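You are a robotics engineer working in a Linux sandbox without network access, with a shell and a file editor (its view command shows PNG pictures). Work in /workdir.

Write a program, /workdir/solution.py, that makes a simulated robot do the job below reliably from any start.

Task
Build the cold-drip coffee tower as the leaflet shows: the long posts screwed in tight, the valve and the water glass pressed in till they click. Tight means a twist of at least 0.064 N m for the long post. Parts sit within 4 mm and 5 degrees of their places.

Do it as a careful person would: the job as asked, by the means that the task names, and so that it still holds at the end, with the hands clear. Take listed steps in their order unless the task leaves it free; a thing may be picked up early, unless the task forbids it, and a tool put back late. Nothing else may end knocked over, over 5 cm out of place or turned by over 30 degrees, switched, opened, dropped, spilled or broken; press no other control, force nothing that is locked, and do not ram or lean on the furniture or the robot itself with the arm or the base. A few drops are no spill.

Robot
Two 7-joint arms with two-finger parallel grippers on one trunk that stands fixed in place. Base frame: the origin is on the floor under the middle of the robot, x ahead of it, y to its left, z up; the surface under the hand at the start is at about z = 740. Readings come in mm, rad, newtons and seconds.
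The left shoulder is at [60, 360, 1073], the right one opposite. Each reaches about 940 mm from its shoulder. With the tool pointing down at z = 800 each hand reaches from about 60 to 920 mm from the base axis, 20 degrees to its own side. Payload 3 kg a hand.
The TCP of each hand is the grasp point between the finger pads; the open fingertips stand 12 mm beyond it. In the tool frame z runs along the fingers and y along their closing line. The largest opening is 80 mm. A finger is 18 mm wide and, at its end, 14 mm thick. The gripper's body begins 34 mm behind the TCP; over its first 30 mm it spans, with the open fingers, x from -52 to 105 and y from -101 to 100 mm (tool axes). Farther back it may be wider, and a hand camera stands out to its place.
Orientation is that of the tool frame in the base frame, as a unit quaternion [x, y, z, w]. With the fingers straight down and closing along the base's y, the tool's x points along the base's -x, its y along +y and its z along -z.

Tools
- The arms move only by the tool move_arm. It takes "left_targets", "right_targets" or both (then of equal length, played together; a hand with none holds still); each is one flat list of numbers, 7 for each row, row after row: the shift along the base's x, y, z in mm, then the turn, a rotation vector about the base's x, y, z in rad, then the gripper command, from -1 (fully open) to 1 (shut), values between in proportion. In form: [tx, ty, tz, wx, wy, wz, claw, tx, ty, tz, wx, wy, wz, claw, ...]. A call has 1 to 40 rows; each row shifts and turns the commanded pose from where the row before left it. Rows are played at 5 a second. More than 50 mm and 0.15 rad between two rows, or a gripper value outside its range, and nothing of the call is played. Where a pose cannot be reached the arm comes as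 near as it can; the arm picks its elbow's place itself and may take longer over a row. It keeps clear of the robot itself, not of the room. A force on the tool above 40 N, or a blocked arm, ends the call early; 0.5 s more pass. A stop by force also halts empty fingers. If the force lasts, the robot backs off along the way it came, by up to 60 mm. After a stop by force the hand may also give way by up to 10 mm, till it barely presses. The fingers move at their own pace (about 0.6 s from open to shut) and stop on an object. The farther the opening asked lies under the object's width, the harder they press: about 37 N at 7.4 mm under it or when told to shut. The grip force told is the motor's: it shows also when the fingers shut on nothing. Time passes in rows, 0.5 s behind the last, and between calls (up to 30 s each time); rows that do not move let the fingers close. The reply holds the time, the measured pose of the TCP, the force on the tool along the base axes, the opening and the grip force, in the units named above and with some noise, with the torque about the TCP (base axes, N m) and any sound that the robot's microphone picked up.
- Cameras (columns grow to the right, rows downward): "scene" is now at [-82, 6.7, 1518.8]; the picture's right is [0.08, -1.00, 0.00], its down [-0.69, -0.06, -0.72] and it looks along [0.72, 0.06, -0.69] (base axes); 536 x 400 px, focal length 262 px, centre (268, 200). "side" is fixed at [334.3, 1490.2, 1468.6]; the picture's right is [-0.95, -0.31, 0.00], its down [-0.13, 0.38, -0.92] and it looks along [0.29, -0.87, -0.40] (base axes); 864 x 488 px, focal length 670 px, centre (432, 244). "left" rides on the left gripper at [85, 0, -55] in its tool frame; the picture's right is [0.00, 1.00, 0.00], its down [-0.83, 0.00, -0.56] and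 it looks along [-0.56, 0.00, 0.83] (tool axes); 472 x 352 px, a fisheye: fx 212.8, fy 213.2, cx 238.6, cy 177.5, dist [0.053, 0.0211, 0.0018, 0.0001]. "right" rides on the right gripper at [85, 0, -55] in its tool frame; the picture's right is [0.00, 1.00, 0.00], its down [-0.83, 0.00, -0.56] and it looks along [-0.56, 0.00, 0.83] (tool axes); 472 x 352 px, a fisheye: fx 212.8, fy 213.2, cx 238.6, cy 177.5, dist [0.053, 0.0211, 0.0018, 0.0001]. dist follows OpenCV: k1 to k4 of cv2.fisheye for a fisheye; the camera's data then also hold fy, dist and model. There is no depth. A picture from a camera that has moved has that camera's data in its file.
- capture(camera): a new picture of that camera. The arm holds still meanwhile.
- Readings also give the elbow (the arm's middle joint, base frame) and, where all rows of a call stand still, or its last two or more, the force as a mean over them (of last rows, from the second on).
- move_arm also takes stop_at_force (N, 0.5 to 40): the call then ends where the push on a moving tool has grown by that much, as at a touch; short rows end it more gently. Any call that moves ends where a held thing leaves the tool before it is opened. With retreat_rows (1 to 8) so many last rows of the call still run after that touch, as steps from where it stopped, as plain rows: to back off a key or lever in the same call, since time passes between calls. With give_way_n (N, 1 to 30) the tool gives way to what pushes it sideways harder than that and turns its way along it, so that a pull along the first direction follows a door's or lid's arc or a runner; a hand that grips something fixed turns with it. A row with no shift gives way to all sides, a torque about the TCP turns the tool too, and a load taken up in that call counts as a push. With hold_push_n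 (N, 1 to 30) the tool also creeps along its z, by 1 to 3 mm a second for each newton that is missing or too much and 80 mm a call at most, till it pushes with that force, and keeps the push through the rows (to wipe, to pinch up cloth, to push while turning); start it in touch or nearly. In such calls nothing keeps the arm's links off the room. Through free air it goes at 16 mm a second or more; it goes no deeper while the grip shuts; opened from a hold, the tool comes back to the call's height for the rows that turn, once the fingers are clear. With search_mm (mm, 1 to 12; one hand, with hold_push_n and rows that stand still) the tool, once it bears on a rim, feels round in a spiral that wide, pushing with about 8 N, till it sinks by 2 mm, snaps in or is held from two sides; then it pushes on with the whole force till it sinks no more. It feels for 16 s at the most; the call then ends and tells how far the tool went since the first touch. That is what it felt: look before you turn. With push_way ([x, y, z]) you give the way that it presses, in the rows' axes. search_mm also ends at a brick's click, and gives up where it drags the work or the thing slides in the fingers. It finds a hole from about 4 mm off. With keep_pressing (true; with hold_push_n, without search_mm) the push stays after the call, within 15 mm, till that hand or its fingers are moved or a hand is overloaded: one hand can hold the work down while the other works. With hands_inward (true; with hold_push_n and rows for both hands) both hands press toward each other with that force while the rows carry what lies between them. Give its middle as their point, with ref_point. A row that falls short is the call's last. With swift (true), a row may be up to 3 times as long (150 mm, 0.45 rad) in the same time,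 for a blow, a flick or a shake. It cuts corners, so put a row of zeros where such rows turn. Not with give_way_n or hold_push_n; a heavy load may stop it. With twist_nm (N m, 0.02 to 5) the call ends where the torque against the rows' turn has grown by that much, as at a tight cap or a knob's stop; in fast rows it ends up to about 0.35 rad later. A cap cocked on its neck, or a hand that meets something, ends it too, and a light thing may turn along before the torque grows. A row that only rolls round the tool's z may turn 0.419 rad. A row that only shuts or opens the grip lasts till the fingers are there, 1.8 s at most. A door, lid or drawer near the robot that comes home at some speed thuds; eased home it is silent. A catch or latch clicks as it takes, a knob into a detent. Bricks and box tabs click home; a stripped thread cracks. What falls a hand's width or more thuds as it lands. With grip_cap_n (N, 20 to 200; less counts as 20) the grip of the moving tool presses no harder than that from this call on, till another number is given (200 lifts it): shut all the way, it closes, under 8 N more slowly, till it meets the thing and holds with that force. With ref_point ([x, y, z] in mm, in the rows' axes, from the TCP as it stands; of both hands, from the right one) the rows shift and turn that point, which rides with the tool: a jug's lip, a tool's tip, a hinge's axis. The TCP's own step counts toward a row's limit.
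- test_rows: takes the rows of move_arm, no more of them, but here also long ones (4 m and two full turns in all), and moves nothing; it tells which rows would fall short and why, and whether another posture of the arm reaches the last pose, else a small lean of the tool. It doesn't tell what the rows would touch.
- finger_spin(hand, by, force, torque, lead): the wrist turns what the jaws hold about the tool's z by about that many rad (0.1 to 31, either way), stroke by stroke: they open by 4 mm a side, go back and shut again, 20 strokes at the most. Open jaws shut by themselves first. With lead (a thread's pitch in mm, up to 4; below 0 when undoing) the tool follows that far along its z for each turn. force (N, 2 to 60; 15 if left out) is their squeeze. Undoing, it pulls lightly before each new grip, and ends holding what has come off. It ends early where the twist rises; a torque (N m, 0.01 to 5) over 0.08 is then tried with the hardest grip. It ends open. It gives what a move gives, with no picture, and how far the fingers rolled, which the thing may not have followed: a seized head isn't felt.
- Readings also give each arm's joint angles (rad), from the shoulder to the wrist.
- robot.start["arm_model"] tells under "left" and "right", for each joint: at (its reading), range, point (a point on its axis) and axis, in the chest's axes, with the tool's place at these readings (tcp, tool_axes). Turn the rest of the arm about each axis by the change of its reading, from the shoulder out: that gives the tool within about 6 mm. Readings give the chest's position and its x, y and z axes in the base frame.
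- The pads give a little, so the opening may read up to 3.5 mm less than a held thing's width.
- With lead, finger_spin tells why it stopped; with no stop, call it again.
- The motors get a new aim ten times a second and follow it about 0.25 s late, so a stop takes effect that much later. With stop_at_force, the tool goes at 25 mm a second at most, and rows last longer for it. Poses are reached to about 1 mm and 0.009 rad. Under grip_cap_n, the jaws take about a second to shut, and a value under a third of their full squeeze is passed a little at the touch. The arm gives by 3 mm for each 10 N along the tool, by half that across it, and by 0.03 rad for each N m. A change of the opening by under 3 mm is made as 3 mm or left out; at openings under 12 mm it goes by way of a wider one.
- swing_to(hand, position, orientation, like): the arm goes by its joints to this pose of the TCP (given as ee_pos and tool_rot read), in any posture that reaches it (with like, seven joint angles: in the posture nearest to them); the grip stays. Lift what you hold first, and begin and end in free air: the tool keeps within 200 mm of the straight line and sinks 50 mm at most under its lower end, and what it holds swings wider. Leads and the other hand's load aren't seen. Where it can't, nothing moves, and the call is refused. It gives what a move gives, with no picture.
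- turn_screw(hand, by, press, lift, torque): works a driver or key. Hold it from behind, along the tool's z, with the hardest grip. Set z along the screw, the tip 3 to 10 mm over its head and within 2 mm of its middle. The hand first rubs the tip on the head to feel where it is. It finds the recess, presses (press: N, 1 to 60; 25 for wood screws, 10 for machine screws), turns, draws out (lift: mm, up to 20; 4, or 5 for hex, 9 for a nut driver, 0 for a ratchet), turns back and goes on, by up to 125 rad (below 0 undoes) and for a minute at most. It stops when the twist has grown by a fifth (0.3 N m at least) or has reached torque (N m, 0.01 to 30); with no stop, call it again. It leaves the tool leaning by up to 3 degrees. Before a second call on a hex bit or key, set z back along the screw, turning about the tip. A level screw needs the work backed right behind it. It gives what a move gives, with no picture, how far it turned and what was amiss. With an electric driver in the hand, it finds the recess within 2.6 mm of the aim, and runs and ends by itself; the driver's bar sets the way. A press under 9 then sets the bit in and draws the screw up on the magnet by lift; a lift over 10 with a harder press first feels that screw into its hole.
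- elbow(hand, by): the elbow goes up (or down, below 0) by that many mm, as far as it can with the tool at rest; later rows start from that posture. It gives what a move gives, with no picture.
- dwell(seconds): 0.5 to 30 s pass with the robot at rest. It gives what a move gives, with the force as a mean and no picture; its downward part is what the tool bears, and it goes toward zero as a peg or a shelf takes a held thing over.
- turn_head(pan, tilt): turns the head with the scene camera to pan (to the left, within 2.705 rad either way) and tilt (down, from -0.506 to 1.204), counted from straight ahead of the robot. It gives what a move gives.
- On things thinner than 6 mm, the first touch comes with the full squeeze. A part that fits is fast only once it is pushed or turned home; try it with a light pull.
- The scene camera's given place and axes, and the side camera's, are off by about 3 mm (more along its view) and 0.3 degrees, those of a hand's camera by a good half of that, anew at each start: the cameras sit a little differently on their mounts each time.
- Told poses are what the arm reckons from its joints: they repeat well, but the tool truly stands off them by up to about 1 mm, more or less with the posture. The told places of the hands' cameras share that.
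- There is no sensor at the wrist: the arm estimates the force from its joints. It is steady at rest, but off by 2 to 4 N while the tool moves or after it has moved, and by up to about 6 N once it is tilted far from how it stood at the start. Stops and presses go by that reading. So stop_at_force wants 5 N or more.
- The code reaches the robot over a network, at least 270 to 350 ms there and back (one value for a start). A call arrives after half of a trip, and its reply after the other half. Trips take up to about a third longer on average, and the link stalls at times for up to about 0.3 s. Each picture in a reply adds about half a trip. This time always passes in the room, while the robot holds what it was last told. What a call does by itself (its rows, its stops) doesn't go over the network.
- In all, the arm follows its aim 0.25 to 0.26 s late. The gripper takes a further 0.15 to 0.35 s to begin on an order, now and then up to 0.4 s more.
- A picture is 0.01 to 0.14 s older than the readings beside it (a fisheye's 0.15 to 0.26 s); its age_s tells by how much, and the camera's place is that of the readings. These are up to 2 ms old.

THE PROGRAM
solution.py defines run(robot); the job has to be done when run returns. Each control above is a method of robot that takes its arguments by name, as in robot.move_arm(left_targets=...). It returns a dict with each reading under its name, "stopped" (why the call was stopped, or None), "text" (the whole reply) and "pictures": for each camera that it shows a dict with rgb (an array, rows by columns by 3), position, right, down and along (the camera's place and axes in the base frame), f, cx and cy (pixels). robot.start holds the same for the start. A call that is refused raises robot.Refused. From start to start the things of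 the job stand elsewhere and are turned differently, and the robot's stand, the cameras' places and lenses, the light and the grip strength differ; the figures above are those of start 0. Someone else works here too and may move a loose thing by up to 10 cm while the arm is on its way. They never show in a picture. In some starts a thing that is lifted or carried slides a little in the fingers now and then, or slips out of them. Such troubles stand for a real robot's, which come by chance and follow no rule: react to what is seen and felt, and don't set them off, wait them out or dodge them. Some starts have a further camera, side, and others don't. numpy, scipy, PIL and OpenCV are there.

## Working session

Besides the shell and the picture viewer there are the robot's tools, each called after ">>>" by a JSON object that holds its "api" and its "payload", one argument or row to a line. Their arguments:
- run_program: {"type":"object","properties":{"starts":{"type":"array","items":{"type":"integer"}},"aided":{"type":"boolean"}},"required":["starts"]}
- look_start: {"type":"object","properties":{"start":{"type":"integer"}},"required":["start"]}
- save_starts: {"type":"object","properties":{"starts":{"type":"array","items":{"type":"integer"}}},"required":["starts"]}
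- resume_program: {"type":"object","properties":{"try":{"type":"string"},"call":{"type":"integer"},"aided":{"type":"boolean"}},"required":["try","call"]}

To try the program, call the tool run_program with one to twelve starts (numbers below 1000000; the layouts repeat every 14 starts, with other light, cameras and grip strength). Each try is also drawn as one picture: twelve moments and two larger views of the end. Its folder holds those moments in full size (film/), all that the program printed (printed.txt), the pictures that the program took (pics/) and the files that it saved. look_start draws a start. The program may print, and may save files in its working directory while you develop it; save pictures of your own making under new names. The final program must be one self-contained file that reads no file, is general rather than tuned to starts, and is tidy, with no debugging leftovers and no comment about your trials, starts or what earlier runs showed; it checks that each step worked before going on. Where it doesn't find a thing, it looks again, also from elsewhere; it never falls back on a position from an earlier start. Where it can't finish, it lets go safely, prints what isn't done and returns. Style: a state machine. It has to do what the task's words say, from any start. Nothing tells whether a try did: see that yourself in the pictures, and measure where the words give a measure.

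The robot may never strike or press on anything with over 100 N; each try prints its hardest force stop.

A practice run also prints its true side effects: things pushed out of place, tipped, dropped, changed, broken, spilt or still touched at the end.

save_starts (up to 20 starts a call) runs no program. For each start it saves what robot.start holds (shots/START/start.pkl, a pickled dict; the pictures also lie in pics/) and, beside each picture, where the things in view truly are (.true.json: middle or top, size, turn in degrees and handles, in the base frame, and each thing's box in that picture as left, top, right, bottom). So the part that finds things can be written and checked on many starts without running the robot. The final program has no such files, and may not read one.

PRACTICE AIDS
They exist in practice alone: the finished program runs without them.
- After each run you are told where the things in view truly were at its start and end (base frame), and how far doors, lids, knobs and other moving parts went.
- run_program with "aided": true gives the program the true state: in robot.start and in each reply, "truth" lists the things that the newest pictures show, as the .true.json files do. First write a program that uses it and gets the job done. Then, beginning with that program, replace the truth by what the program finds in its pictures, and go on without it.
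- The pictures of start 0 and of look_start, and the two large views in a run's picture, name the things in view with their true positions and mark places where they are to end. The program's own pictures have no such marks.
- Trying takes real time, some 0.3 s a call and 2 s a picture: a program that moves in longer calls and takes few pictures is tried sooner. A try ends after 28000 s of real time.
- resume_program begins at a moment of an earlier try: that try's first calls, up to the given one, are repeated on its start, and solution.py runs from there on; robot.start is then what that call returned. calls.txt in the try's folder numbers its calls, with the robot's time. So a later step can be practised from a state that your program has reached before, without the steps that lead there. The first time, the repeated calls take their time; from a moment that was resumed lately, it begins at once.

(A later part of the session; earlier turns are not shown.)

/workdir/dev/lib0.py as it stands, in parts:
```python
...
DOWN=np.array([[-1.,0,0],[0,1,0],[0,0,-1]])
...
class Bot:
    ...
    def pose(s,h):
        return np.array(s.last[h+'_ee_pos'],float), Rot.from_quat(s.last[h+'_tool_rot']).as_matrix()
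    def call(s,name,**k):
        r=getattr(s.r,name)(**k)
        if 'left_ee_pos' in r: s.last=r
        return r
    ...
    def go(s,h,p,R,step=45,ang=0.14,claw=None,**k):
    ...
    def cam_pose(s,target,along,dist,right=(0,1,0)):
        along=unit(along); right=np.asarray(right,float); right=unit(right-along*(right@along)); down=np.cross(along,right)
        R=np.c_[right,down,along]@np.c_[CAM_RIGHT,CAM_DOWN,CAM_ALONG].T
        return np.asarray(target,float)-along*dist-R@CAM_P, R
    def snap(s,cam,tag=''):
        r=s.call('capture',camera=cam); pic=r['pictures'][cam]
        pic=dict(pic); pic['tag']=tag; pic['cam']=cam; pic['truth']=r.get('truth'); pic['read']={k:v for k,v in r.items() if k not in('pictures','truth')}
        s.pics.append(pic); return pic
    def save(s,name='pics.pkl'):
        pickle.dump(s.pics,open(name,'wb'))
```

View /workdir/runs/002_start0/film.png

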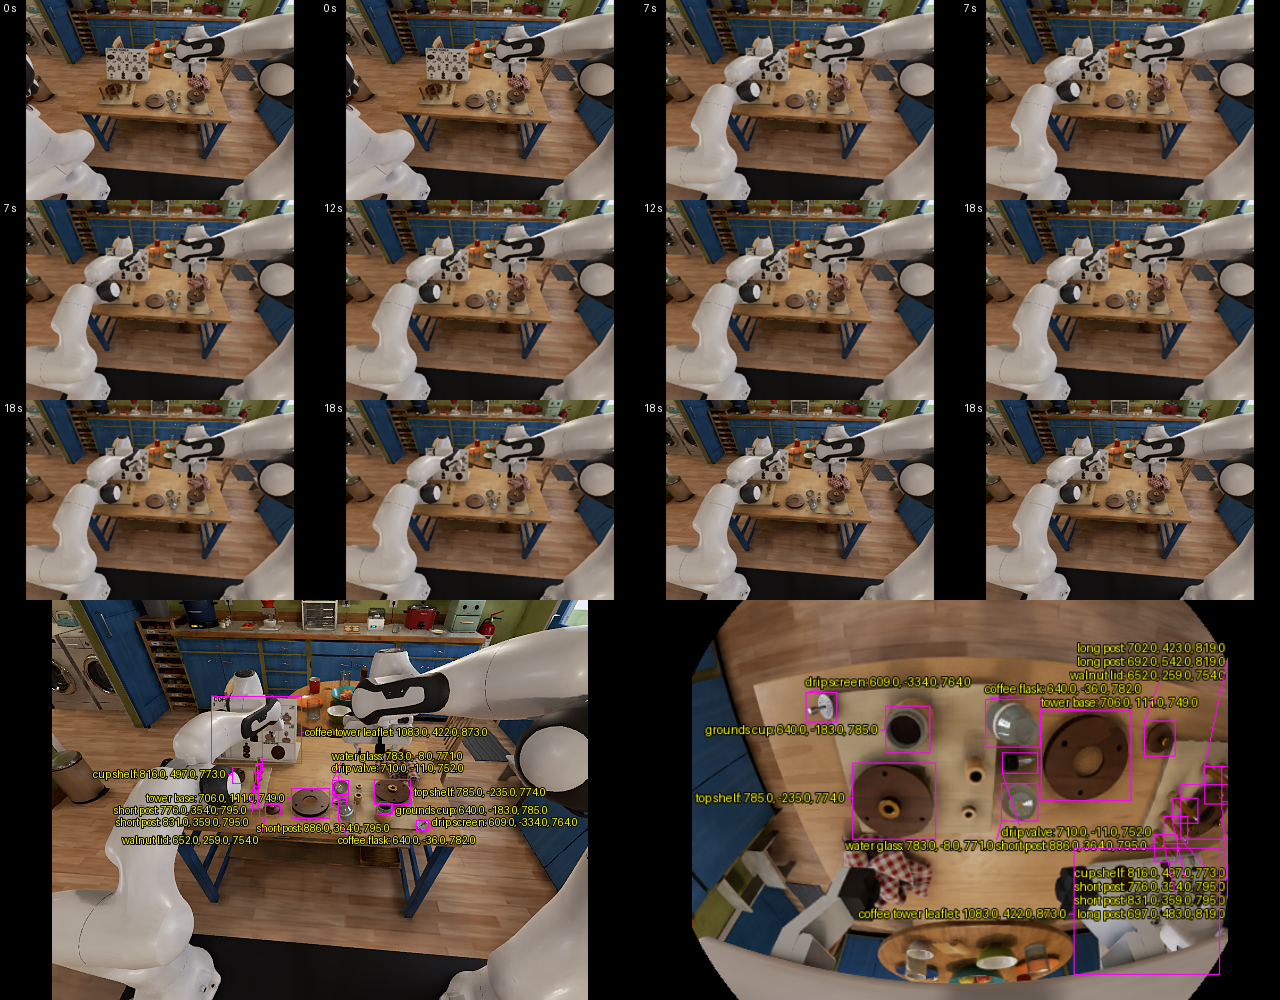

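```bash
cd /workdir; cat > dev/cam.py <<'EOF'
import numpy as np, json, cv2
from PIL import Image
def load(path):
    c=json.load(open(path.replace('.png','.json'))); c={k:(np.array(v,float) if isinstance(v,list) else v) for k,v in c.items()}
    c['rgb']=np.array(Image.open(path).convert('RGB')); return c
def proj(c,P):
    P=np.asarray(P,float)-c['position']; x=P@c['right']; y=P@c['down']; z=P@c['along']
    if c.get('model')=='fisheye':
        r=np.hypot(x,y); t=np.arctan2(r,z); k=c['dist']; t2=t*t
        td=t*(1+t2*(k[0]+t2*(k[1]+t2*(k[2]+t2*k[3])))); s=td/np.maximum(r,1e-9)
        return np.stack([c['cx']+c['f']*x*s,c['cy']+c['fy']*y*s],-1)
    return np.stack([c['cx']+c['f']*x/z,c['cy']+c['f']*y/z],-1)
def ray(c,uv):
    uv=np.asarray(uv,float); x=(uv[...,0]-c['cx'])/c['f']; y=(uv[...,1]-c['cy'])/c.get('fy',c['f'])
    if c.get('model')=='fisheye':
        td=np.hypot(x,y); t=td.copy(); k=c['dist']
        for _ in range(8):
            t2=t*t; f=t*(1+t2*(k[0]+t2*(k[1]+t2*(k[2]+t2*k[3]))))-td
            t=t-f/(1+t2*(3*k[0]+t2*(5*k[1]+t2*(7*k[2]+t2*9*k[3]))))
        s=np.sin(t)/np.maximum(td,1e-9); x=x*s;y=y*s;z=np.cos(t)
    else: z=np.ones_like(x)
    d=x[...,None]*c['right']+y[...,None]*c['down']+z[...,None]*c['along']
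    return d/np.linalg.norm(d,axis=-1,keepdims=True)
def plane(c,o,ax,ay,w,h,res,interp=cv2.INTER_CUBIC):
    u,v=np.meshgrid((np.arange(int(w/res))+.5)*res-w/2,(np.arange(int(h/res))+.5)*res-h/2)
    P=np.asarray(o,float)+u[...,None]*np.asarray(ax,float)+v[...,None]*np.asarray(ay,float)
    m=proj(c,P).astype(np.float32)
    return cv2.remap(c['rgb'],m[...,0],m[...,1],interp)
EOF
python3 - <<'EOF'
import sys; sys.path.insert(0,'dev')
from cam import *
import pickle
P=pickle.load(open('runs/002_start0/pics.pkl','rb'))
up=np.array([.57,0,1]); up/=np.linalg.norm(up)
for i in (0,1):
    print(P[i]['position'])
    Image.fromarray(plane(P[i],[1058,425,877],[0,-1,0],-up,440,320,0.3)).save(f'v/a{i}.png')
for s in range(3):
    d=pickle.load(open(f'shots/{s}/start.pkl','rb')); print(d['arm_model'])
EOF
```

```text
[817.6 329.4 973.5]
[818.  327.8 972.6]
{'left': {'at': [-1.05592, -0.25709, 0.02566, 2.60176, 0.00855, 0.79866, -1.03795], 'range': [[-2.86234, 2.86234], [-1.72788, 1.72788], [-2.86234, 2.86234], [0.10472, 3.03687], [-2.86234, 2.86234], [-0.57596, 3.12414], [-3.64774, 2.07694]], 'point': [[60.0, 360.0, 0.0], [60.0, 360.0, 0.0], [20.4, 290.0, 305.6], [61.5, 358.4, 326.6], [231.1, 644.2, 117.2], [231.1, 644.2, 117.2], [275.7, 719.8, 10.0]], 'axis': [[0.0, 0.0, -1.0], [-0.8704, 0.4924, 0.0], [0.1252, 0.2214, -0.9671], [-0.8579, 0.5138, 0.0065], [-0.3636, -0.6159, 0.699], [-0.8609, 0.5087, 0.0004], [0.0012, 0.0013, 1.0]], 'slides': [False, False, False, False, False, False, False], 'tcp': [275.6, 719.7, -90.0], 'tool_axes': [[-1.0, 0.0008, 0.0012], [0.0007, 1.0, -0.0013], [-0.0012, -0.0013, -1.0]]}, 'right': {'at': [0.32655, 0.23475, 0.10332, 1.786, -0.02548, 1.12207, 0.43843], 'range': [[-2.86234, 2.86234], [-1.72788, 1.72788], [-2.86234, 2.86234], [0.10472, 3.03687],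 [-2.86234, 2.86234], [-0.57596, 3.12414], [-3.64774, 2.07694]], 'point': [[60.0, -360.0, 0.0], [60.0, -360.0, 0.0], [129.6, -336.4, 307.3], [202.5, -302.8, 288.2], [549.0, -142.6, 196.0], [549.0, -142.6, 196.0], [628.7, -105.2, 89.0]], 'axis': [[0.0, 0.0, 1.0], [-0.3208, 0.9472, 0.0], [0.2203, 0.0746, 0.9726], [-0.4141, 0.9099, 0.024], [0.8158, 0.3827, -0.4337], [-0.4243, 0.9055, 0.001], [-0.0003, 0.001, -1.0]], 'slides': [False, False, False, False, False, False, False], 'tcp': [628.7, -105.1, -11.0], 'tool_axes': [[-1.0, 0.0002, 0.0003], [0.0002, 1.0, 0.001], [-0.0003, 0.001, -1.0]]}}
{'left': {'at': [-0.17767, -0.19687, 0.02653, 2.50874, 0.01274, 0.83113, -0.15149], 'range': [[-2.86234, 2.86234], [-1.72788, 1.72788], [-2.86234, 2.86234], [0.10472, 3.03687], [-2.86234, 2.86234], [-0.57596, 3.12414], [-3.64774, 2.07694]], 'point': [[60.0, 360.0, 0.0], [60.0, 360.0, 0.0], [-0.8, 349.1, 309.9], [79.2, 361.2, 326.0], [414.1, 413.4, 127.6], [414.1, 413.4, 127.6], [500.9, 427.0, 20.5]], 'axis': [[0.0, 0.0, -1.0], [-0.1767, 0.9843, 0.0], [0.1925, 0.0346, -0.9807], [-0.151, 0.9885, 0.0052], [-0.7287, -0.1149, 0.6752], [-0.1595, 0.9872, -0.0042], [0.0008, 0.0044, 1.0]], 'slides': [False, False, False, False, False, False, False], 'tcp': [500.8, 426.6, -79.5], 'tool_axes': [[-1.0, -0.0087, 0.0009], [-0.0087, 1.0, -0.0044], [-0.0008, -0.0044, -1.0]]}, 'right': {'at': [0.49114, 0.10071, 0.08412, 2.17032, -0.0103, 0.87092, 0.58137], 'range': [[-2.86234, 2.86234], [-1.72788, 1.72788], [-2.86234, 2.86234], [0.10472, 3.03687], [-2.86234, 2.86234], [-0.57596, 3.12414], [-3.64774, 2.07694]], 'point': [[60.0, -360.0, 0.0], [60.0, -360.0, 0.0], [88.0, -345.0, 314.4], [156.9, -300.3, 306.1], [447.2, -110.5, 121.9], [447.2, -110.5, 121.9], [520.7, -62.1, 14.9]], 'axis': [[0.0, 0.0, 1.0], [-0.4716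, 0.8818, 0.0], [0.0887, 0.0474, 0.9949], [-0.5436, 0.8393, 0.0084], [0.6391, 0.4204, -0.6441], [-0.5491, 0.8358, 0.0006], [-0.0003, 0.0006, -1.0]], 'slides': [False, False, False, False, False, False, False], 'tcp': [520.7, -62.0, -85.1], 'tool_axes': [[-1.0, 0.0001, 0.0003], [0.0001, 1.0, 0.0006], [-0.0003, 0.0006, -1.0]]}}
{'left': {'at': [0.06004, -0.44436, 0.06091, 2.52846, 0.03037, 1.05767, 0.10018], 'range': [[-2.86234, 2.86234], [-1.72788, 1.72788], [-2.86234, 2.86234], [0.10472, 3.03687], [-2.86234, 2.86234], [-0.57596, 3.12414], [-3.64774, 2.07694]], 'point': [[60.0, 360.0, 0.0], [60.0, 360.0, 0.0], [-75.6, 368.2, 285.3], [-1.7, 358.7, 320.7], [371.1, 318.6, 203.8], [371.1, 318.6, 203.8], [458.6, 309.8, 96.7]], 'axis': [[0.0, 0.0, -1.0], [0.0601, 0.9982, 0.0], [0.4291, -0.0258, -0.9029], [0.1149, 0.993, 0.0262], [-0.8665, 0.0873, 0.4916], [0.1, 0.995, -0.0003], [0.0008, 0.0002, 1.0]], 'slides': [False, False, False, False, False, False, False], 'tcp': [458.5, 309.8, -3.3], 'tool_axes': [[-1.0, 0.0001, 0.0008], [0.0001, 1.0, -0.0002], [-0.0008, -0.0002, -1.0]]}, 'right': {'at': [0.27978, -0.07295, 0.08587, 2.18725, 0.0075, 1.02695, 0.36216], 'range': [[-2.86234, 2.86234], [-1.72788, 1.72788], [-2.86234, 2.86234], [0.10472, 3.03687], [-2.86234, 2.86234], [-0.57596, 3.12414], [-3.64774, 2.07694]], 'point': [[60.0, -360.0, 0.0], [60.0, -360.0, 0.0], [37.9, -366.4, 315.2], [114.7, -336.9, 321.1], [461.8, -205.0, 193.1], [461.8, -205.0, 193.1], [544.1, -173.8, 86.0]], 'axis': [[0.0, 0.0, 1.0], [-0.2762, 0.9611, 0.0], [-0.07, -0.0201, 0.9973], [-0.3574, 0.9339, -0.0062], [0.8004, 0.3028, -0.5174], [-0.3538, 0.9353, 0.0001], [-0.0001, 0.0001, -1.0]], 'slides': [False, False, False, False, False, False, False], 'tcp': [544.1, -173.8, -14.0], 'tool_axes': [[-1.0, 0.0006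, 0.0001], [0.0006, 1.0, 0.0001], [-0.0001, 0.0001, -1.0]]}}
```

View /workdir/v/a0.png

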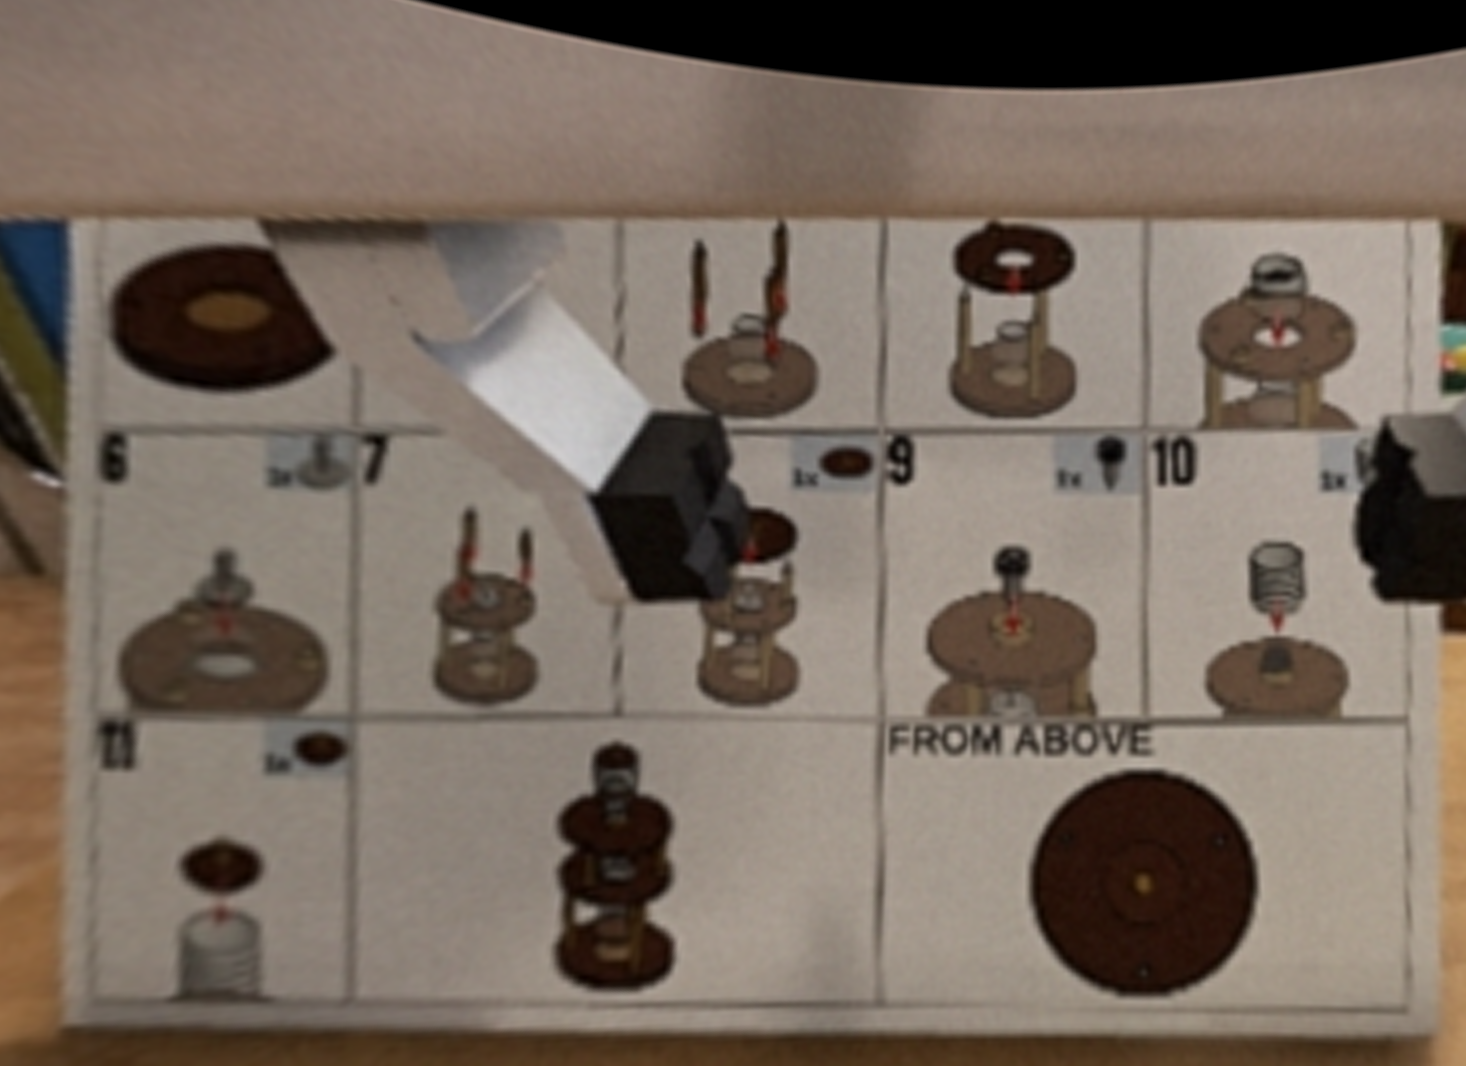

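```bash
cd /workdir; cat > dev/e2.py <<'EOF'
def run(robot):
    b=Bot(robot)
    def view(h,t,tilt,az,dist,tag):
        # along: tilt from vertical, heading az
        tl=math.radians(tilt); a=math.radians(az)
        along=[math.sin(tl)*math.cos(a),math.sin(tl)*math.sin(a),-math.cos(tl)]
        p,R=b.cam_pose(t,along,dist,right=[-math.sin(a),math.cos(a),0])
        q,Q=b.pose(h)
        top=max(q[2],p[2])
        b.go(h,[p[0],p[1],top],R); b.go(h,p,R)
        b.call('dwell',seconds=0.5)
        b.snap(h,tag); print(tag,np.round(p),b.last[h+'_joint angles'])
    t0=time.time()
    for t,tag in [([640,-36,785],'flask'),([640,-183,790],'cup'),([609,-334,765],'screen'),([785,-235,775],'top'),([760,-90,775],'holders'),([710,-11,752],'valve'),([783,-8,771],'glass'),([706,111,755],'base')]:
        view('right',t,20,0,165,tag)
        view('right',t,50,30,165,tag)
    view('right',[640,-36,785],80,0,150,'flaskside')
    view('right',[640,-183,790],80,0,150,'cupside')
    view('right',[609,-334,775],80,0,130,'screenside')
    b.go('right',[500,-350,1000],DOWN)
    b.go('left',[550,450,1000],DOWN)
    for t,tag in [([652,259,755],'lid'),([706,111,755],'base')]:
        view('left',t,20,0,165,tag)
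        view('left',t,50,-20,165,tag)
    b.go('left',[550,350,1000],DOWN)
    view('left',[816,497,773],20,0,240,'cupshelf')
    view('left',[830,359,800],30,0,200,'short')
    view('left',[697,483,860],60,0,170,'long')
    view('left',[697,483,850],85,0,190,'long')
    print('real',time.time()-t0)
    b.save()
EOF
cat dev/lib0.py dev/e2.py > solution.py
```

```text
(no output)
```

>>> {"api": "run_program", "payload": {
  "starts": [0],
  "aided": true
}}

```text
start 0: the program ran to its end; ended at 140 s after 111 calls; force stops 0; side effects: none; picture: runs/003_start0/film.png
truly, at the start (base frame, mm): tower base middle [706.0, 111.0, 749.0], turned -90.0 degrees; cup shelf middle [816.0, 497.0, 773.0], turned -85.0 degrees; top shelf middle [785.0, -235.0, 774.0], turned -90.0 degrees; short post middle [776.0, 354.0, 795.0], turned -85.0 degrees; short post middle [831.0, 359.0, 795.0], turned -85.0 degrees; short post middle [886.0, 364.0, 795.0], turned -85.0 degrees; coffee flask middle [640.0, -36.0, 782.0], turned 27.0 degrees; grounds cup middle [640.0, -183.0, 785.0], turned -90.0 degrees; drip screen middle [609.0, -334.0, 764.0], turned 106.0 degrees; walnut lid middle [652.0, 259.0, 754.0], turned 118.0 degrees; long post middle [692.0, 542.0, 819.0], turned -85.0 degrees; long post middle [697.0, 483.0, 819.0], turned -85.0 degrees; long post middle [702.0, 423.0, 819.0], turned -85.0 degrees; drip valve middle [710.0, -11.0, 752.0], turned 164.0 degrees; water glass middle [783.0, -8.0, 771.0], turned 104.0 degrees; glassware board middle [730.0, -188.0, 769.0], turned -90.0 degrees
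truly, at the end (base frame, mm): tower base middle [706.0, 111.0, 749.0], turned -90.0 degrees; cup shelf middle [816.0, 497.0, 773.0], turned -85.0 degrees; top shelf middle [785.0, -235.0, 774.0], turned -90.0 degrees; short post middle [776.0, 354.0, 795.0], turned -85.0 degrees; short post middle [831.0, 359.0, 795.0], turned -85.0 degrees; short post middle [886.0, 364.0, 795.0], turned -85.0 degrees; coffee flask middle [626.0, -36.0, 782.0], turned 45.0 degrees; grounds cup middle [640.0, -183.0, 785.0], turned -90.0 degrees; drip screen middle [609.0, -334.0, 764.0], turned 106.0 degrees; walnut lid middle [652.0, 259.0, 754.0], turned 118.0 degrees; long post middle [692.0, 542.0, 819.0], turned -85.0 degrees; long post middle [697.0, 483.0, 819.0], turned -85.0 degrees; long post middle [702.0, 423.0, 819.0], turned -85.0 degrees; drip valve middle [710.0, -11.0, 752.0], turned 164.0 degrees; water glass middle [783.0, -8.0, 771.0], turned 104.0 degrees; post board middle [780.0, 445.0, 754.0], turned -85.0 degrees
 0.262]
cup [ 614. -198.  866.] [0.049, 0.354, 0.22, 2.304, -0.002, 0.23, -0.271]
screen [ 621. -334.  846.] [0.023, 0.49, 0.021, 1.965, 0.0, 0.937, 0.047]
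screen [ 583. -349.  841.] [-0.325, 0.323, 0.34, 2.456, 0.236, 0.152, -0.768]
top [ 797. -235.  856.] [0.157, 1.164, -0.002, 0.73, 0.045, 1.492, 0.152]
top [ 759. -250.  851.] [0.005, 0.677, 0.154, 1.77, 0.031, 0.445, -0.435]
off right [772. -90. 856.] [-1.5 -2.4 -0.5] 0.013
off right [772. -90. 856.] [-2.1 -2.5 -0.5] 0.012
holders [772. -90. 856.] [0.33, 1.292, 0.028, 0.504, 0.056, 1.573, 0.326]
holders [ 734. -105.  851.] [0.175, 0.709, 0.195, 1.73, -0.147, 0.447, -0.093]
valve [722. -11. 833.] [0.398, 1.15, 0.122, 0.829, 0.002, 1.388, 0.457]
valve [684. -26. 828.] [0.342, 0.719, 0.15, 1.777, -0.197, 0.38, 0.089]
off right [795.  -8. 852.] [-31.1  -4.9  -6.9] 0.194
off right [795.  -8. 852.] [-29.1  -4.3  -6.4] 0.197
glass [795.  -8. 852.] [0.41, 1.299, 0.11, 0.538, -0.051, 1.403, 0.318]
glass [757. -23. 847.] [0.323, 0.866, 0.155, 1.438, -0.159, 0.579, 0.007]
off right [718. 111. 847.] [ 11.6 -44.2  -0.7] 0.237
off right [718. 111. 836.] [ 12.  -44.4  11.4] 0.238
base [718. 111. 836.] [0.52, 1.316, 0.113, 0.504, -0.051, 1.381, 0.394]
base [680.  96. 831.] [0.546, 0.878, 0.11, 1.457, -0.19, 0.546, 0.227]
flaskside [591. -36. 834.] [1.524, 0.911, -0.927, 2.271, -0.089, -0.29, 1.11]
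off right [ 591. -183.  839.] [ 0.2  8.8 -0.2] 0.006
cupside [ 591. -183.  839.] [1.213, 0.747, -0.822, 2.501, -0.047, -0.574, 0.78]
off right [ 580. -334.  839.] [ 11.3 150.4   0. ] 0.009
off right [ 580. -334.  820.] [ 11.6 147.8  20.2] 0.009
screenside [ 580. -334.  820.] [1.206, 0.744, -0.824, 2.505, -0.054, -0.579, 0.777]
lid [664. 259. 836.] [-0.33, 0.719, 0.552, 1.744, -0.36, 1.045, 0.374]
lid [624. 269. 831.] [-0.41, 0.496, 0.476, 2.272, -0.679, 0.202, 0.284]
base [718. 111. 836.] [0.002, 0.99, 0.513, 1.23, -0.356, 1.258, 0.508]
base [678. 121. 831.] [-0.12, 0.677, 0.471, 1.934, -0.712, 0.386, 0.506]
off left [ 803.  497. 1000.] [-13.5  -7.3   0. ] 0.015
off left [803. 497. 924.] [-5.6 -1.1 18.1] 0.004
cupshelf [803. 497. 924.] [-0.255, 1.204, 0.321, 0.461, -0.33, 1.742, -0.117]
short [811. 359. 912.] [-0.302, 0.942, 0.501, 1.114, -0.414, 1.26, 0.176]
off left [650. 483. 932.] [ 1.7 -1.3 -0.2] 0.013
long [650. 483. 932.] [-0.934, 0.323, 0.67, 2.314, -0.356, 0.147, 0.01]
off left [604. 483. 898.] [ 0.2  0.4 34.8] 0.008
long [604. 483. 898.] [-1.185, 0.461, 0.915, 2.602, -0.017, -0.571, -0.468]
real 140.70870208740234
```

```bash
cd /workdir; cat > dev/mont.py <<'EOF'
import sys,pickle,numpy as np
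from PIL import Image, ImageDraw
def montage(ims,cols,out,labels=None):
    w=max(i.shape[1] for i in ims);h=max(i.shape[0] for i in ims)
    W=Image.new('RGB',(w*cols,h*((len(ims)+cols-1)//cols)))
    d=ImageDraw.Draw(W)
    for k,i in enumerate(ims):
        W.paste(Image.fromarray(i),((k%cols)*w,(k//cols)*h))
        if labels: d.text(((k%cols)*w+3,(k//cols)*h+3),str(labels[k]),fill=(255,255,0))
    W.save(out)
EOF
python3 - <<'EOF'
import sys; sys.path.insert(0,'dev')
from cam import *; from mont import *
P=pickle.load(open('runs/003_start0/pics.pkl','rb'))
T={'flask':[640,-36,785],'cup':[640,-183,790],'screen':[609,-334,765],'top':[785,-235,775],'holders':[760,-90,775],'valve':[710,-11,752],'glass':[783,-8,771],'base':[706,111,755],'flaskside':[630,-36,785],'cupside':[640,-183,790],'screenside':[640,-183,790],'lid':[652,259,755],'cupshelf':[816,497,773],'short':[830,359,800],'long':[697,483,830]}
S={'top':190,'base':200,'cupshelf':200,'holders':130,'short':180,'long':200,'screen':70,'valve':80,'lid':80}
ims=[];lab=[]
for i,p in enumerate(P):
    t=np.array(T[p['tag']],float); d=t-p['position']; d/=np.linalg.norm(d)
    ax=-p['right']+d*(p['right']@d); ax/=np.linalg.norm(ax); ay=np.cross(d,ax)
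    s=S.get(p['tag'],110)
    ims.append(plane(p,t,ax,ay,s,s,s/420)); lab.append(f"{i} {p['tag']}")
montage(ims[:16],4,'v/a.png',lab[:16]); montage(ims[16:],4,'v/b.png',lab[16:])
EOF
```

```text
(no output)
```

View /workdir/v/a.png

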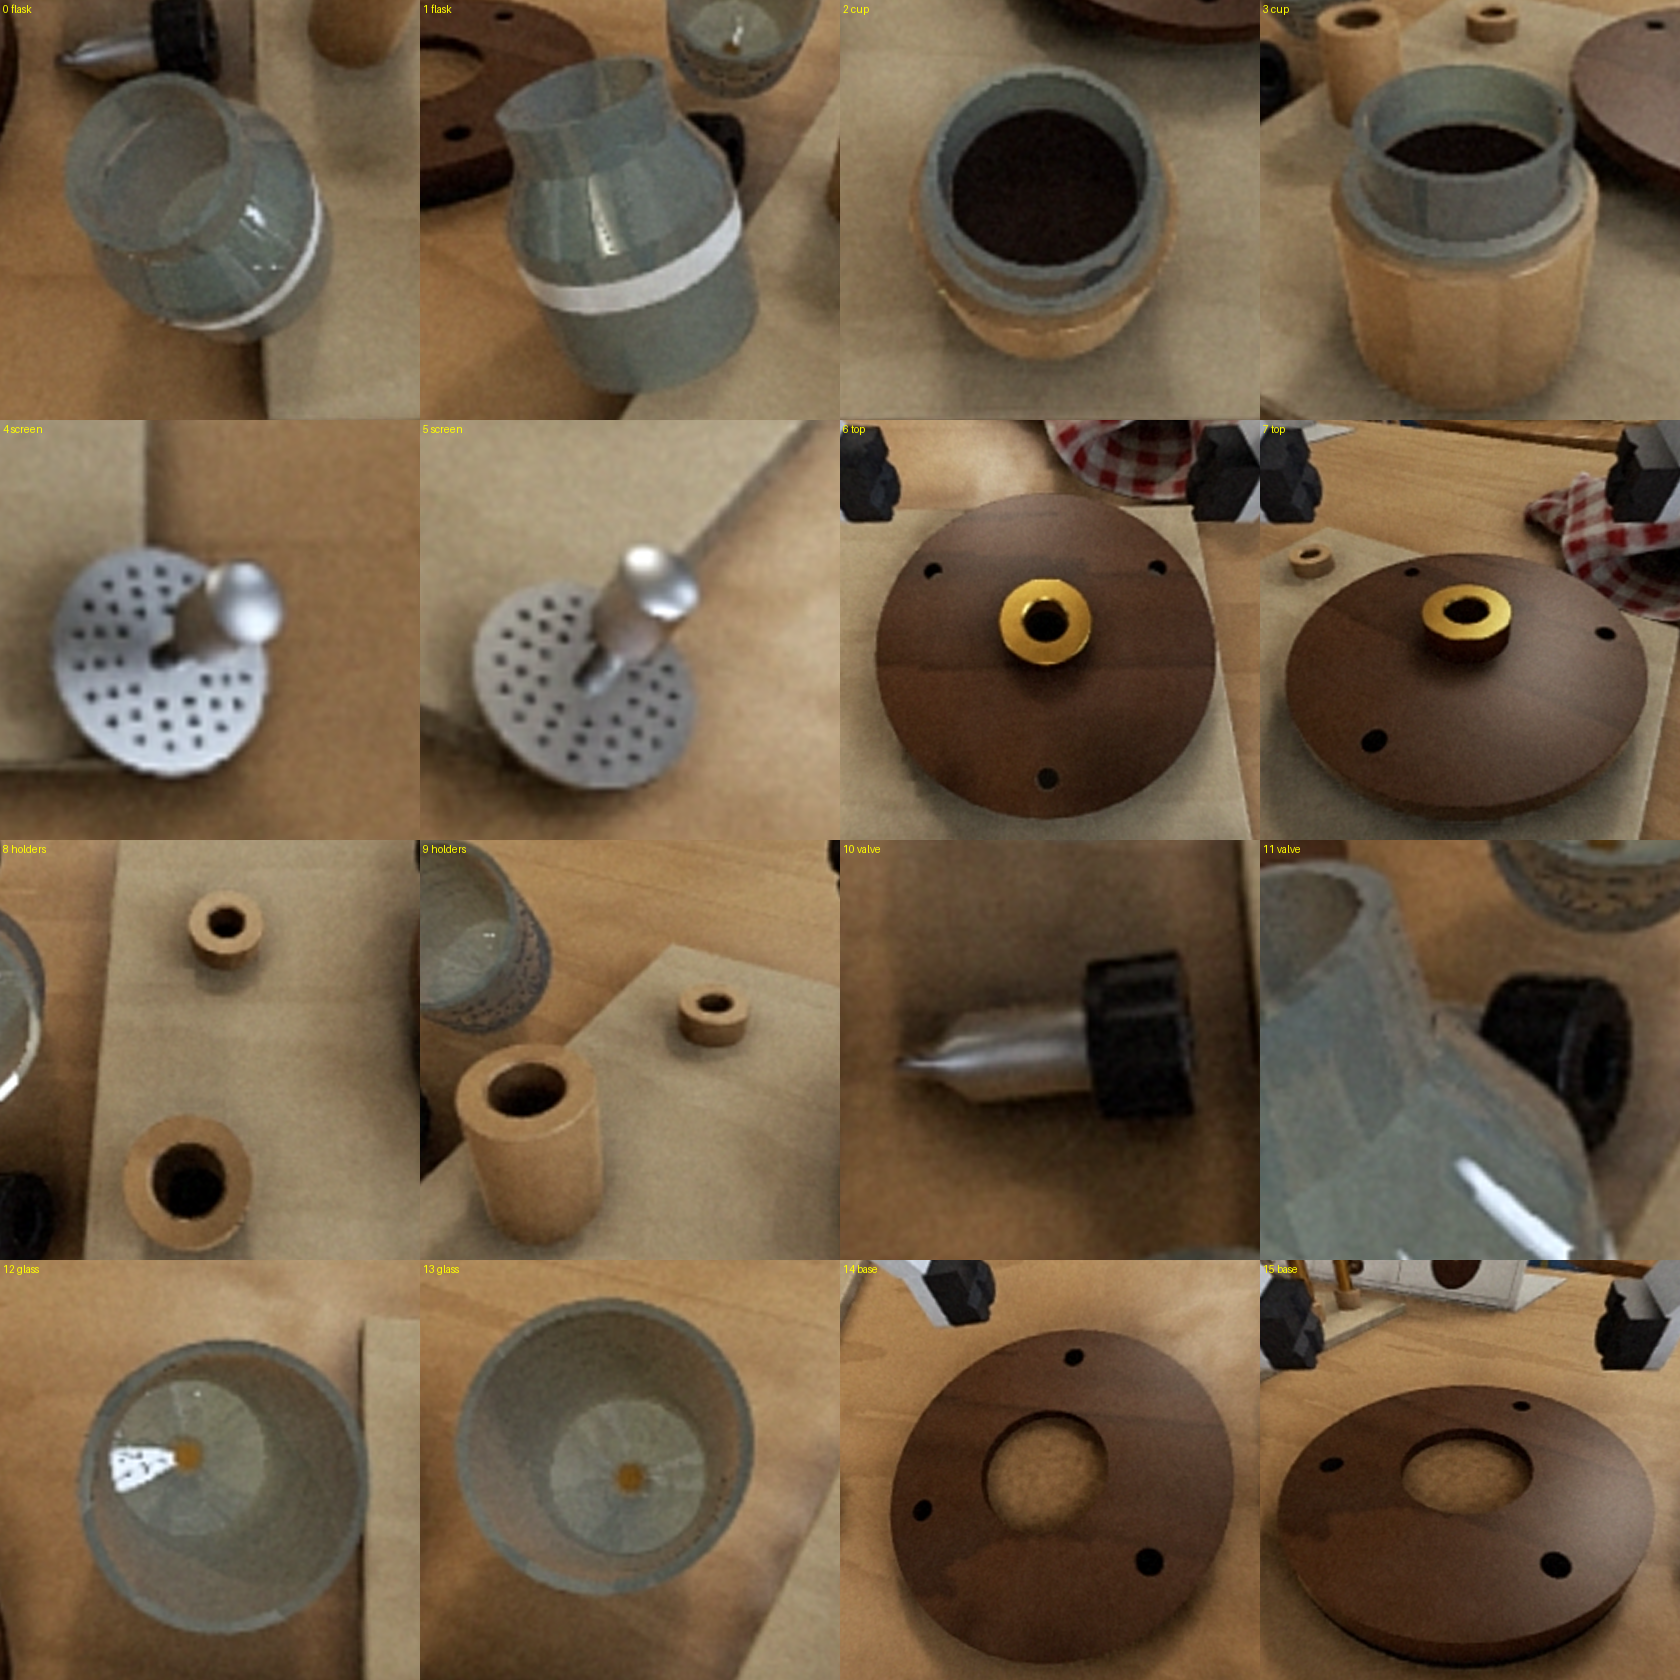

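View /workdir/v/b.png

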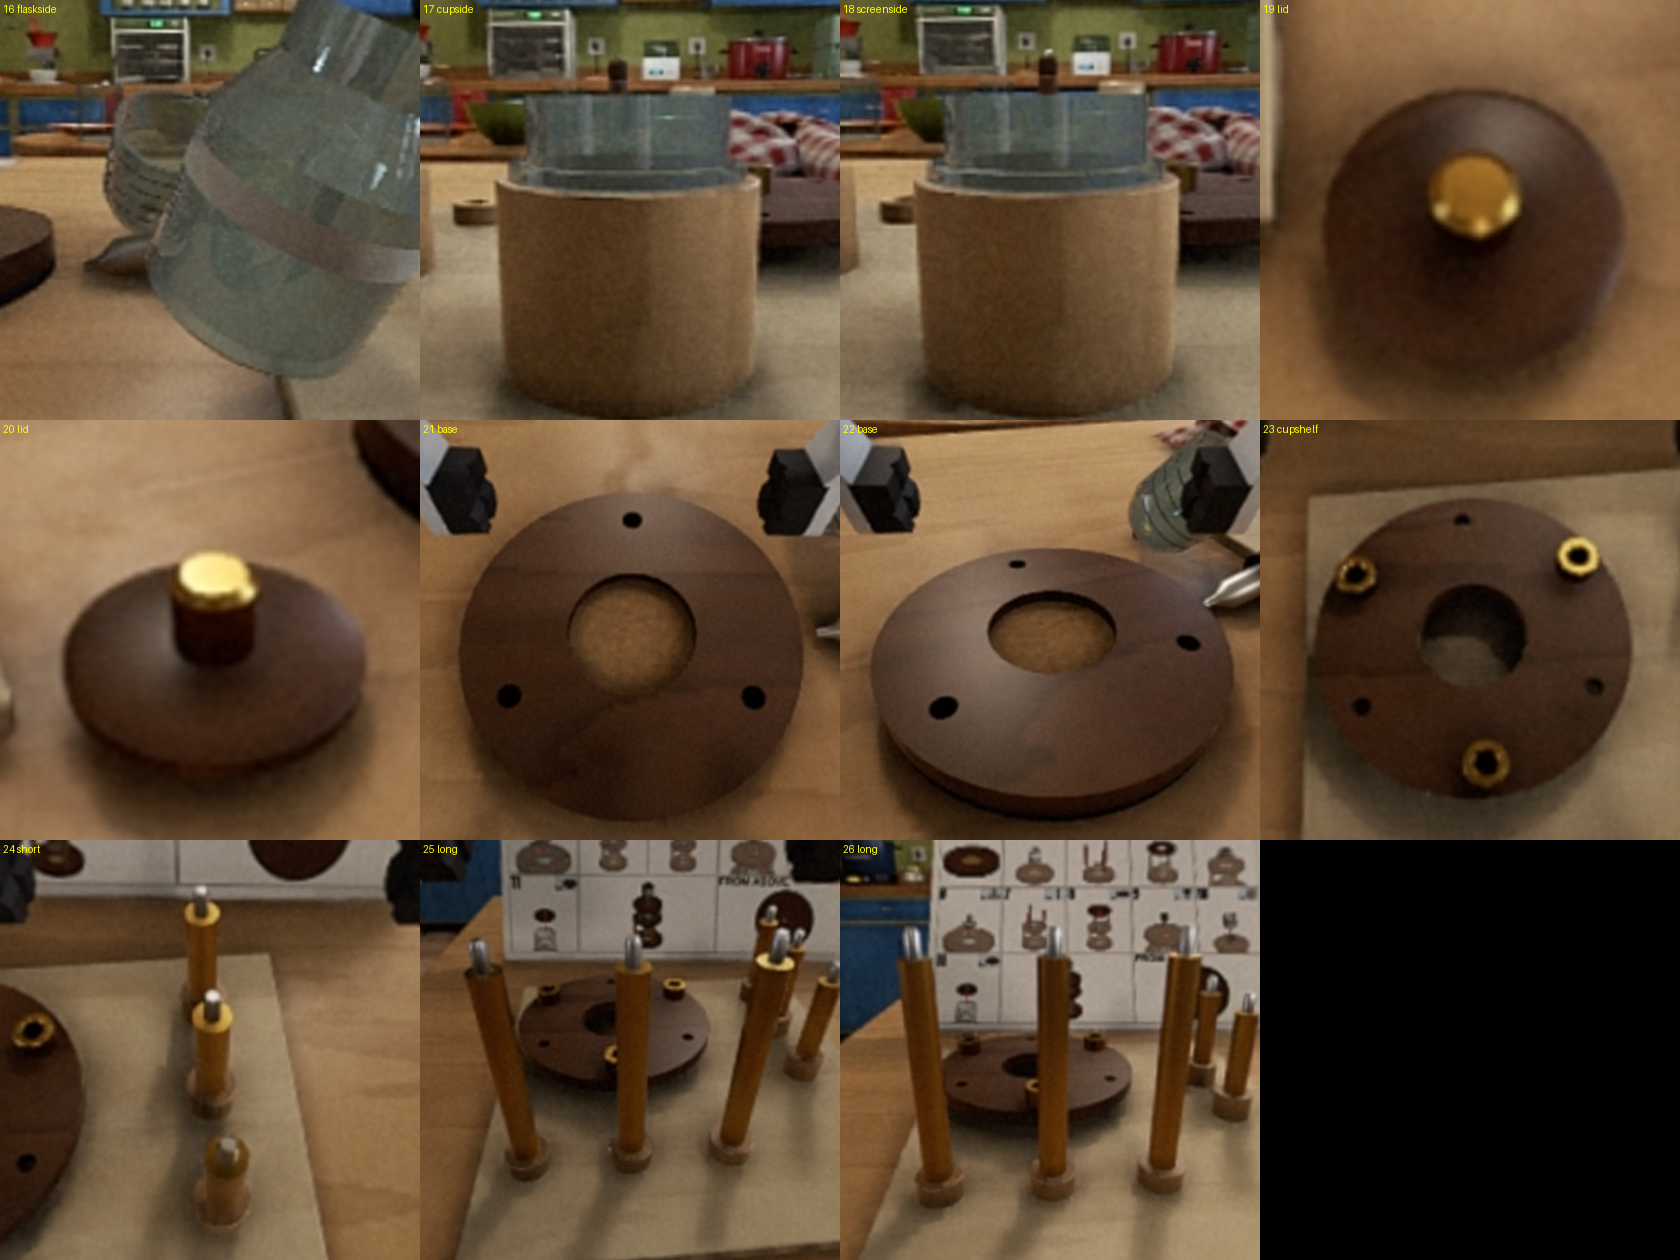

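```bash
cd /workdir; python3 - <<'EOF'
import sys; sys.path.insert(0,'dev')
from cam import *; from mont import *
P=pickle.load(open('runs/003_start0/pics.pkl','rb'))
def holes(p,c,z):
    im=plane(p,[c[0],c[1],z],[1,0,0],[0,1,0],200,200,0.25)
    g=cv2.GaussianBlur(im[...,0].astype(np.float32),(0,0),2); bg=cv2.medianBlur(im[...,0],81).astype(np.float32)
    m=((g<0.62*bg)).astype(np.uint8)
    n,l,st,ce=cv2.connectedComponentsWithStats(m)
    for i in range(1,n):
        if 200<st[i,4]<3000 and abs(st[i,2]-st[i,3])<15:
            xy=(ce[i]+.5)*.25-100; print('  ',np.round(xy+c,1),'r',round(np.hypot(*xy),1),'ang',round(np.degrees(np.arctan2(xy[1],xy[0])),1),'d',round(2*np.sqrt(st[i,4]/np.pi)*.25,1))
    return im
ims=[]
for i,c,z in [(14,[706,111],758),(15,[706,111],758),(21,[706,111],758),(22,[706,111],758),(6,[785,-235],774),(7,[785,-235],774),(23,[816,497],774)]:
    print(i); ims.append(holes(P[i],np.array(c),z))
EOF
cat > dev/e3.py <<'EOF'
def run(robot):
    b=Bot(robot)
    def show(tag,r,h='left'):
        L=[l for l in r['text'].split('\n') if not l.startswith(('right' if h=='left' else 'left','chest','head','truth')) and 'elbow' not in l]
        print('##',tag,'| stopped:',r['stopped'],'|',' ; '.join(L))
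    def rows(h,n,d,w=(0,0,0),**k):
        return b.call('move_arm',**{h+'_targets':(list(d)+list(w)+[b.claw[h]])*n},**k)
    def tr(name):
        for t in b.snap('side')['truth']:
            if t['name'] in name: print('   ',t['name'],t['centre'],t['yaw'],t['tilt'])
    b.go('right',[500,-250,1000],DOWN)
    p,R=b.cam_pose([660,160,800],[0.35,0.75,-0.35],240,right=[-0.9,0.4,0]); 
    b.go('left',[600,423,1000],DOWN,claw=0)
    b.go('left',[702,423,930],DOWN)
    b.snap('left','above')
    b.go('left',[702,423,862],DOWN,step=20)
    b.snap('left','at')
    b.claw['left']=1
    show('close',rows('left',1,(0,0,0)))
    b.snap('left','closed')
    show('lift',b.go('left',[702,423,940],DOWN,step=15))
    b.snap('left','lifted')
    hole=np.array([706-31,111+53.7])
    b.go('left',[*hole,940],DOWN)
    b.snap('left','over'); tr(['long post'])
    b.go('left',[*hole,875],DOWN,step=15)
    b.snap('left','near'); tr(['long post'])
    show('touch',rows('left',10,(0,0,-2),stop_at_force=6))
    b.snap('left','touch'); tr(['long post','tower base'])
    show('search',rows('left',3,(0,0,0),hold_push_n=8,search_mm=4))
    tr(['long post','tower base'])
    for i in range(4):
        r=b.call('finger_spin',hand='left',by=6.28,lead=1.0,torque=0.08,force=20)
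        show('spin',r); print({k:v for k,v in r.items() if not k.startswith(('left','right','text','truth','chest','pic'))})
        tr(['long post','tower base'])
    b.snap('left','end')
    b.save()
EOF
cat dev/lib0.py dev/e3.py > solution.py
```

```text
14
   [699.6  13.6] r 97.6 ang -93.7 d 4.6
   [711.1  13.4] r 97.7 ang -87.0 d 4.9
   [673.4  59.3] r 61.1 ang -122.2 d 11.1
   [769.  113.8] r 63.1 ang 2.6 d 11.0
   [673.8 169.5] r 66.7 ang 118.8 d 11.0
15
   [690.5  12.9] r 99.3 ang -99.0 d 5.2
   [673.2  57.6] r 62.7 ang -121.5 d 11.0
   [769.1 112. ] r 63.1 ang 0.9 d 10.9
   [673.8 167.8] r 65.3 ang 119.5 d 11.0
21
   [759.7  22.1] r 103.9 ang -58.9 d 6.2
   [760.3  37.1] r 91.7 ang -53.7 d 7.9
   [773.5  38.2] r 99.3 ang -47.1 d 8.7
   [673.5  57. ] r 63.0 ang -121.0 d 10.6
   [766.3 109.5] r 60.3 ang -1.4 d 10.4
   [674.4 163.9] r 61.6 ang 120.9 d 10.6
22
   [673.6  57.4] r 62.6 ang -121.2 d 10.5
   [766.  109.8] r 60.0 ang -1.1 d 9.8
   [674.7 163.9] r 61.5 ang 120.6 d 10.5
6
   [ 845. -328.] r 110.7 ang -57.2 d 5.4
   [ 881.2 -320.4] r 128.6 ang -41.6 d 5.3
   [ 845.8 -312.4] r 98.4 ang -51.8 d 7.0
   [ 817.4 -287.6] r 61.8 ang -58.4 d 7.9
   [ 882.  -241.1] r 97.2 ang -3.6 d 5.7
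   [ 722.7 -233.8] r 62.3 ang 178.9 d 7.8
   [ 816.7 -178.2] r 65.1 ang 60.9 d 8.2
   [ 847.5 -150.4] r 105.2 ang 53.6 d 7.9
7
   [ 722.9 -285.2] r 79.8 ang -141.0 d 8.3
   [ 814.3 -288.7] r 61.1 ang -61.4 d 9.1
   [ 860.9 -253.5] r 78.1 ang -13.7 d 7.9
   [ 720.2 -235.5] r 64.8 ang -179.6 d 8.9
   [ 813.3 -180.9] r 61.0 ang 62.4 d 8.8
23
   [788.3 439.9] r 63.5 ang -115.9 d 7.7
   [854.8 442.6] r 66.8 ang -54.5 d 9.1
   [754.1 489.8] r 62.3 ang -173.4 d 9.1
   [875.4 500.9] r 59.5 ang 3.8 d 7.3
   [778.9 545.8] r 61.3 ang 127.3 d 8.3
   [844.7 553.5] r 63.4 ang 63.1 d 9.0
```

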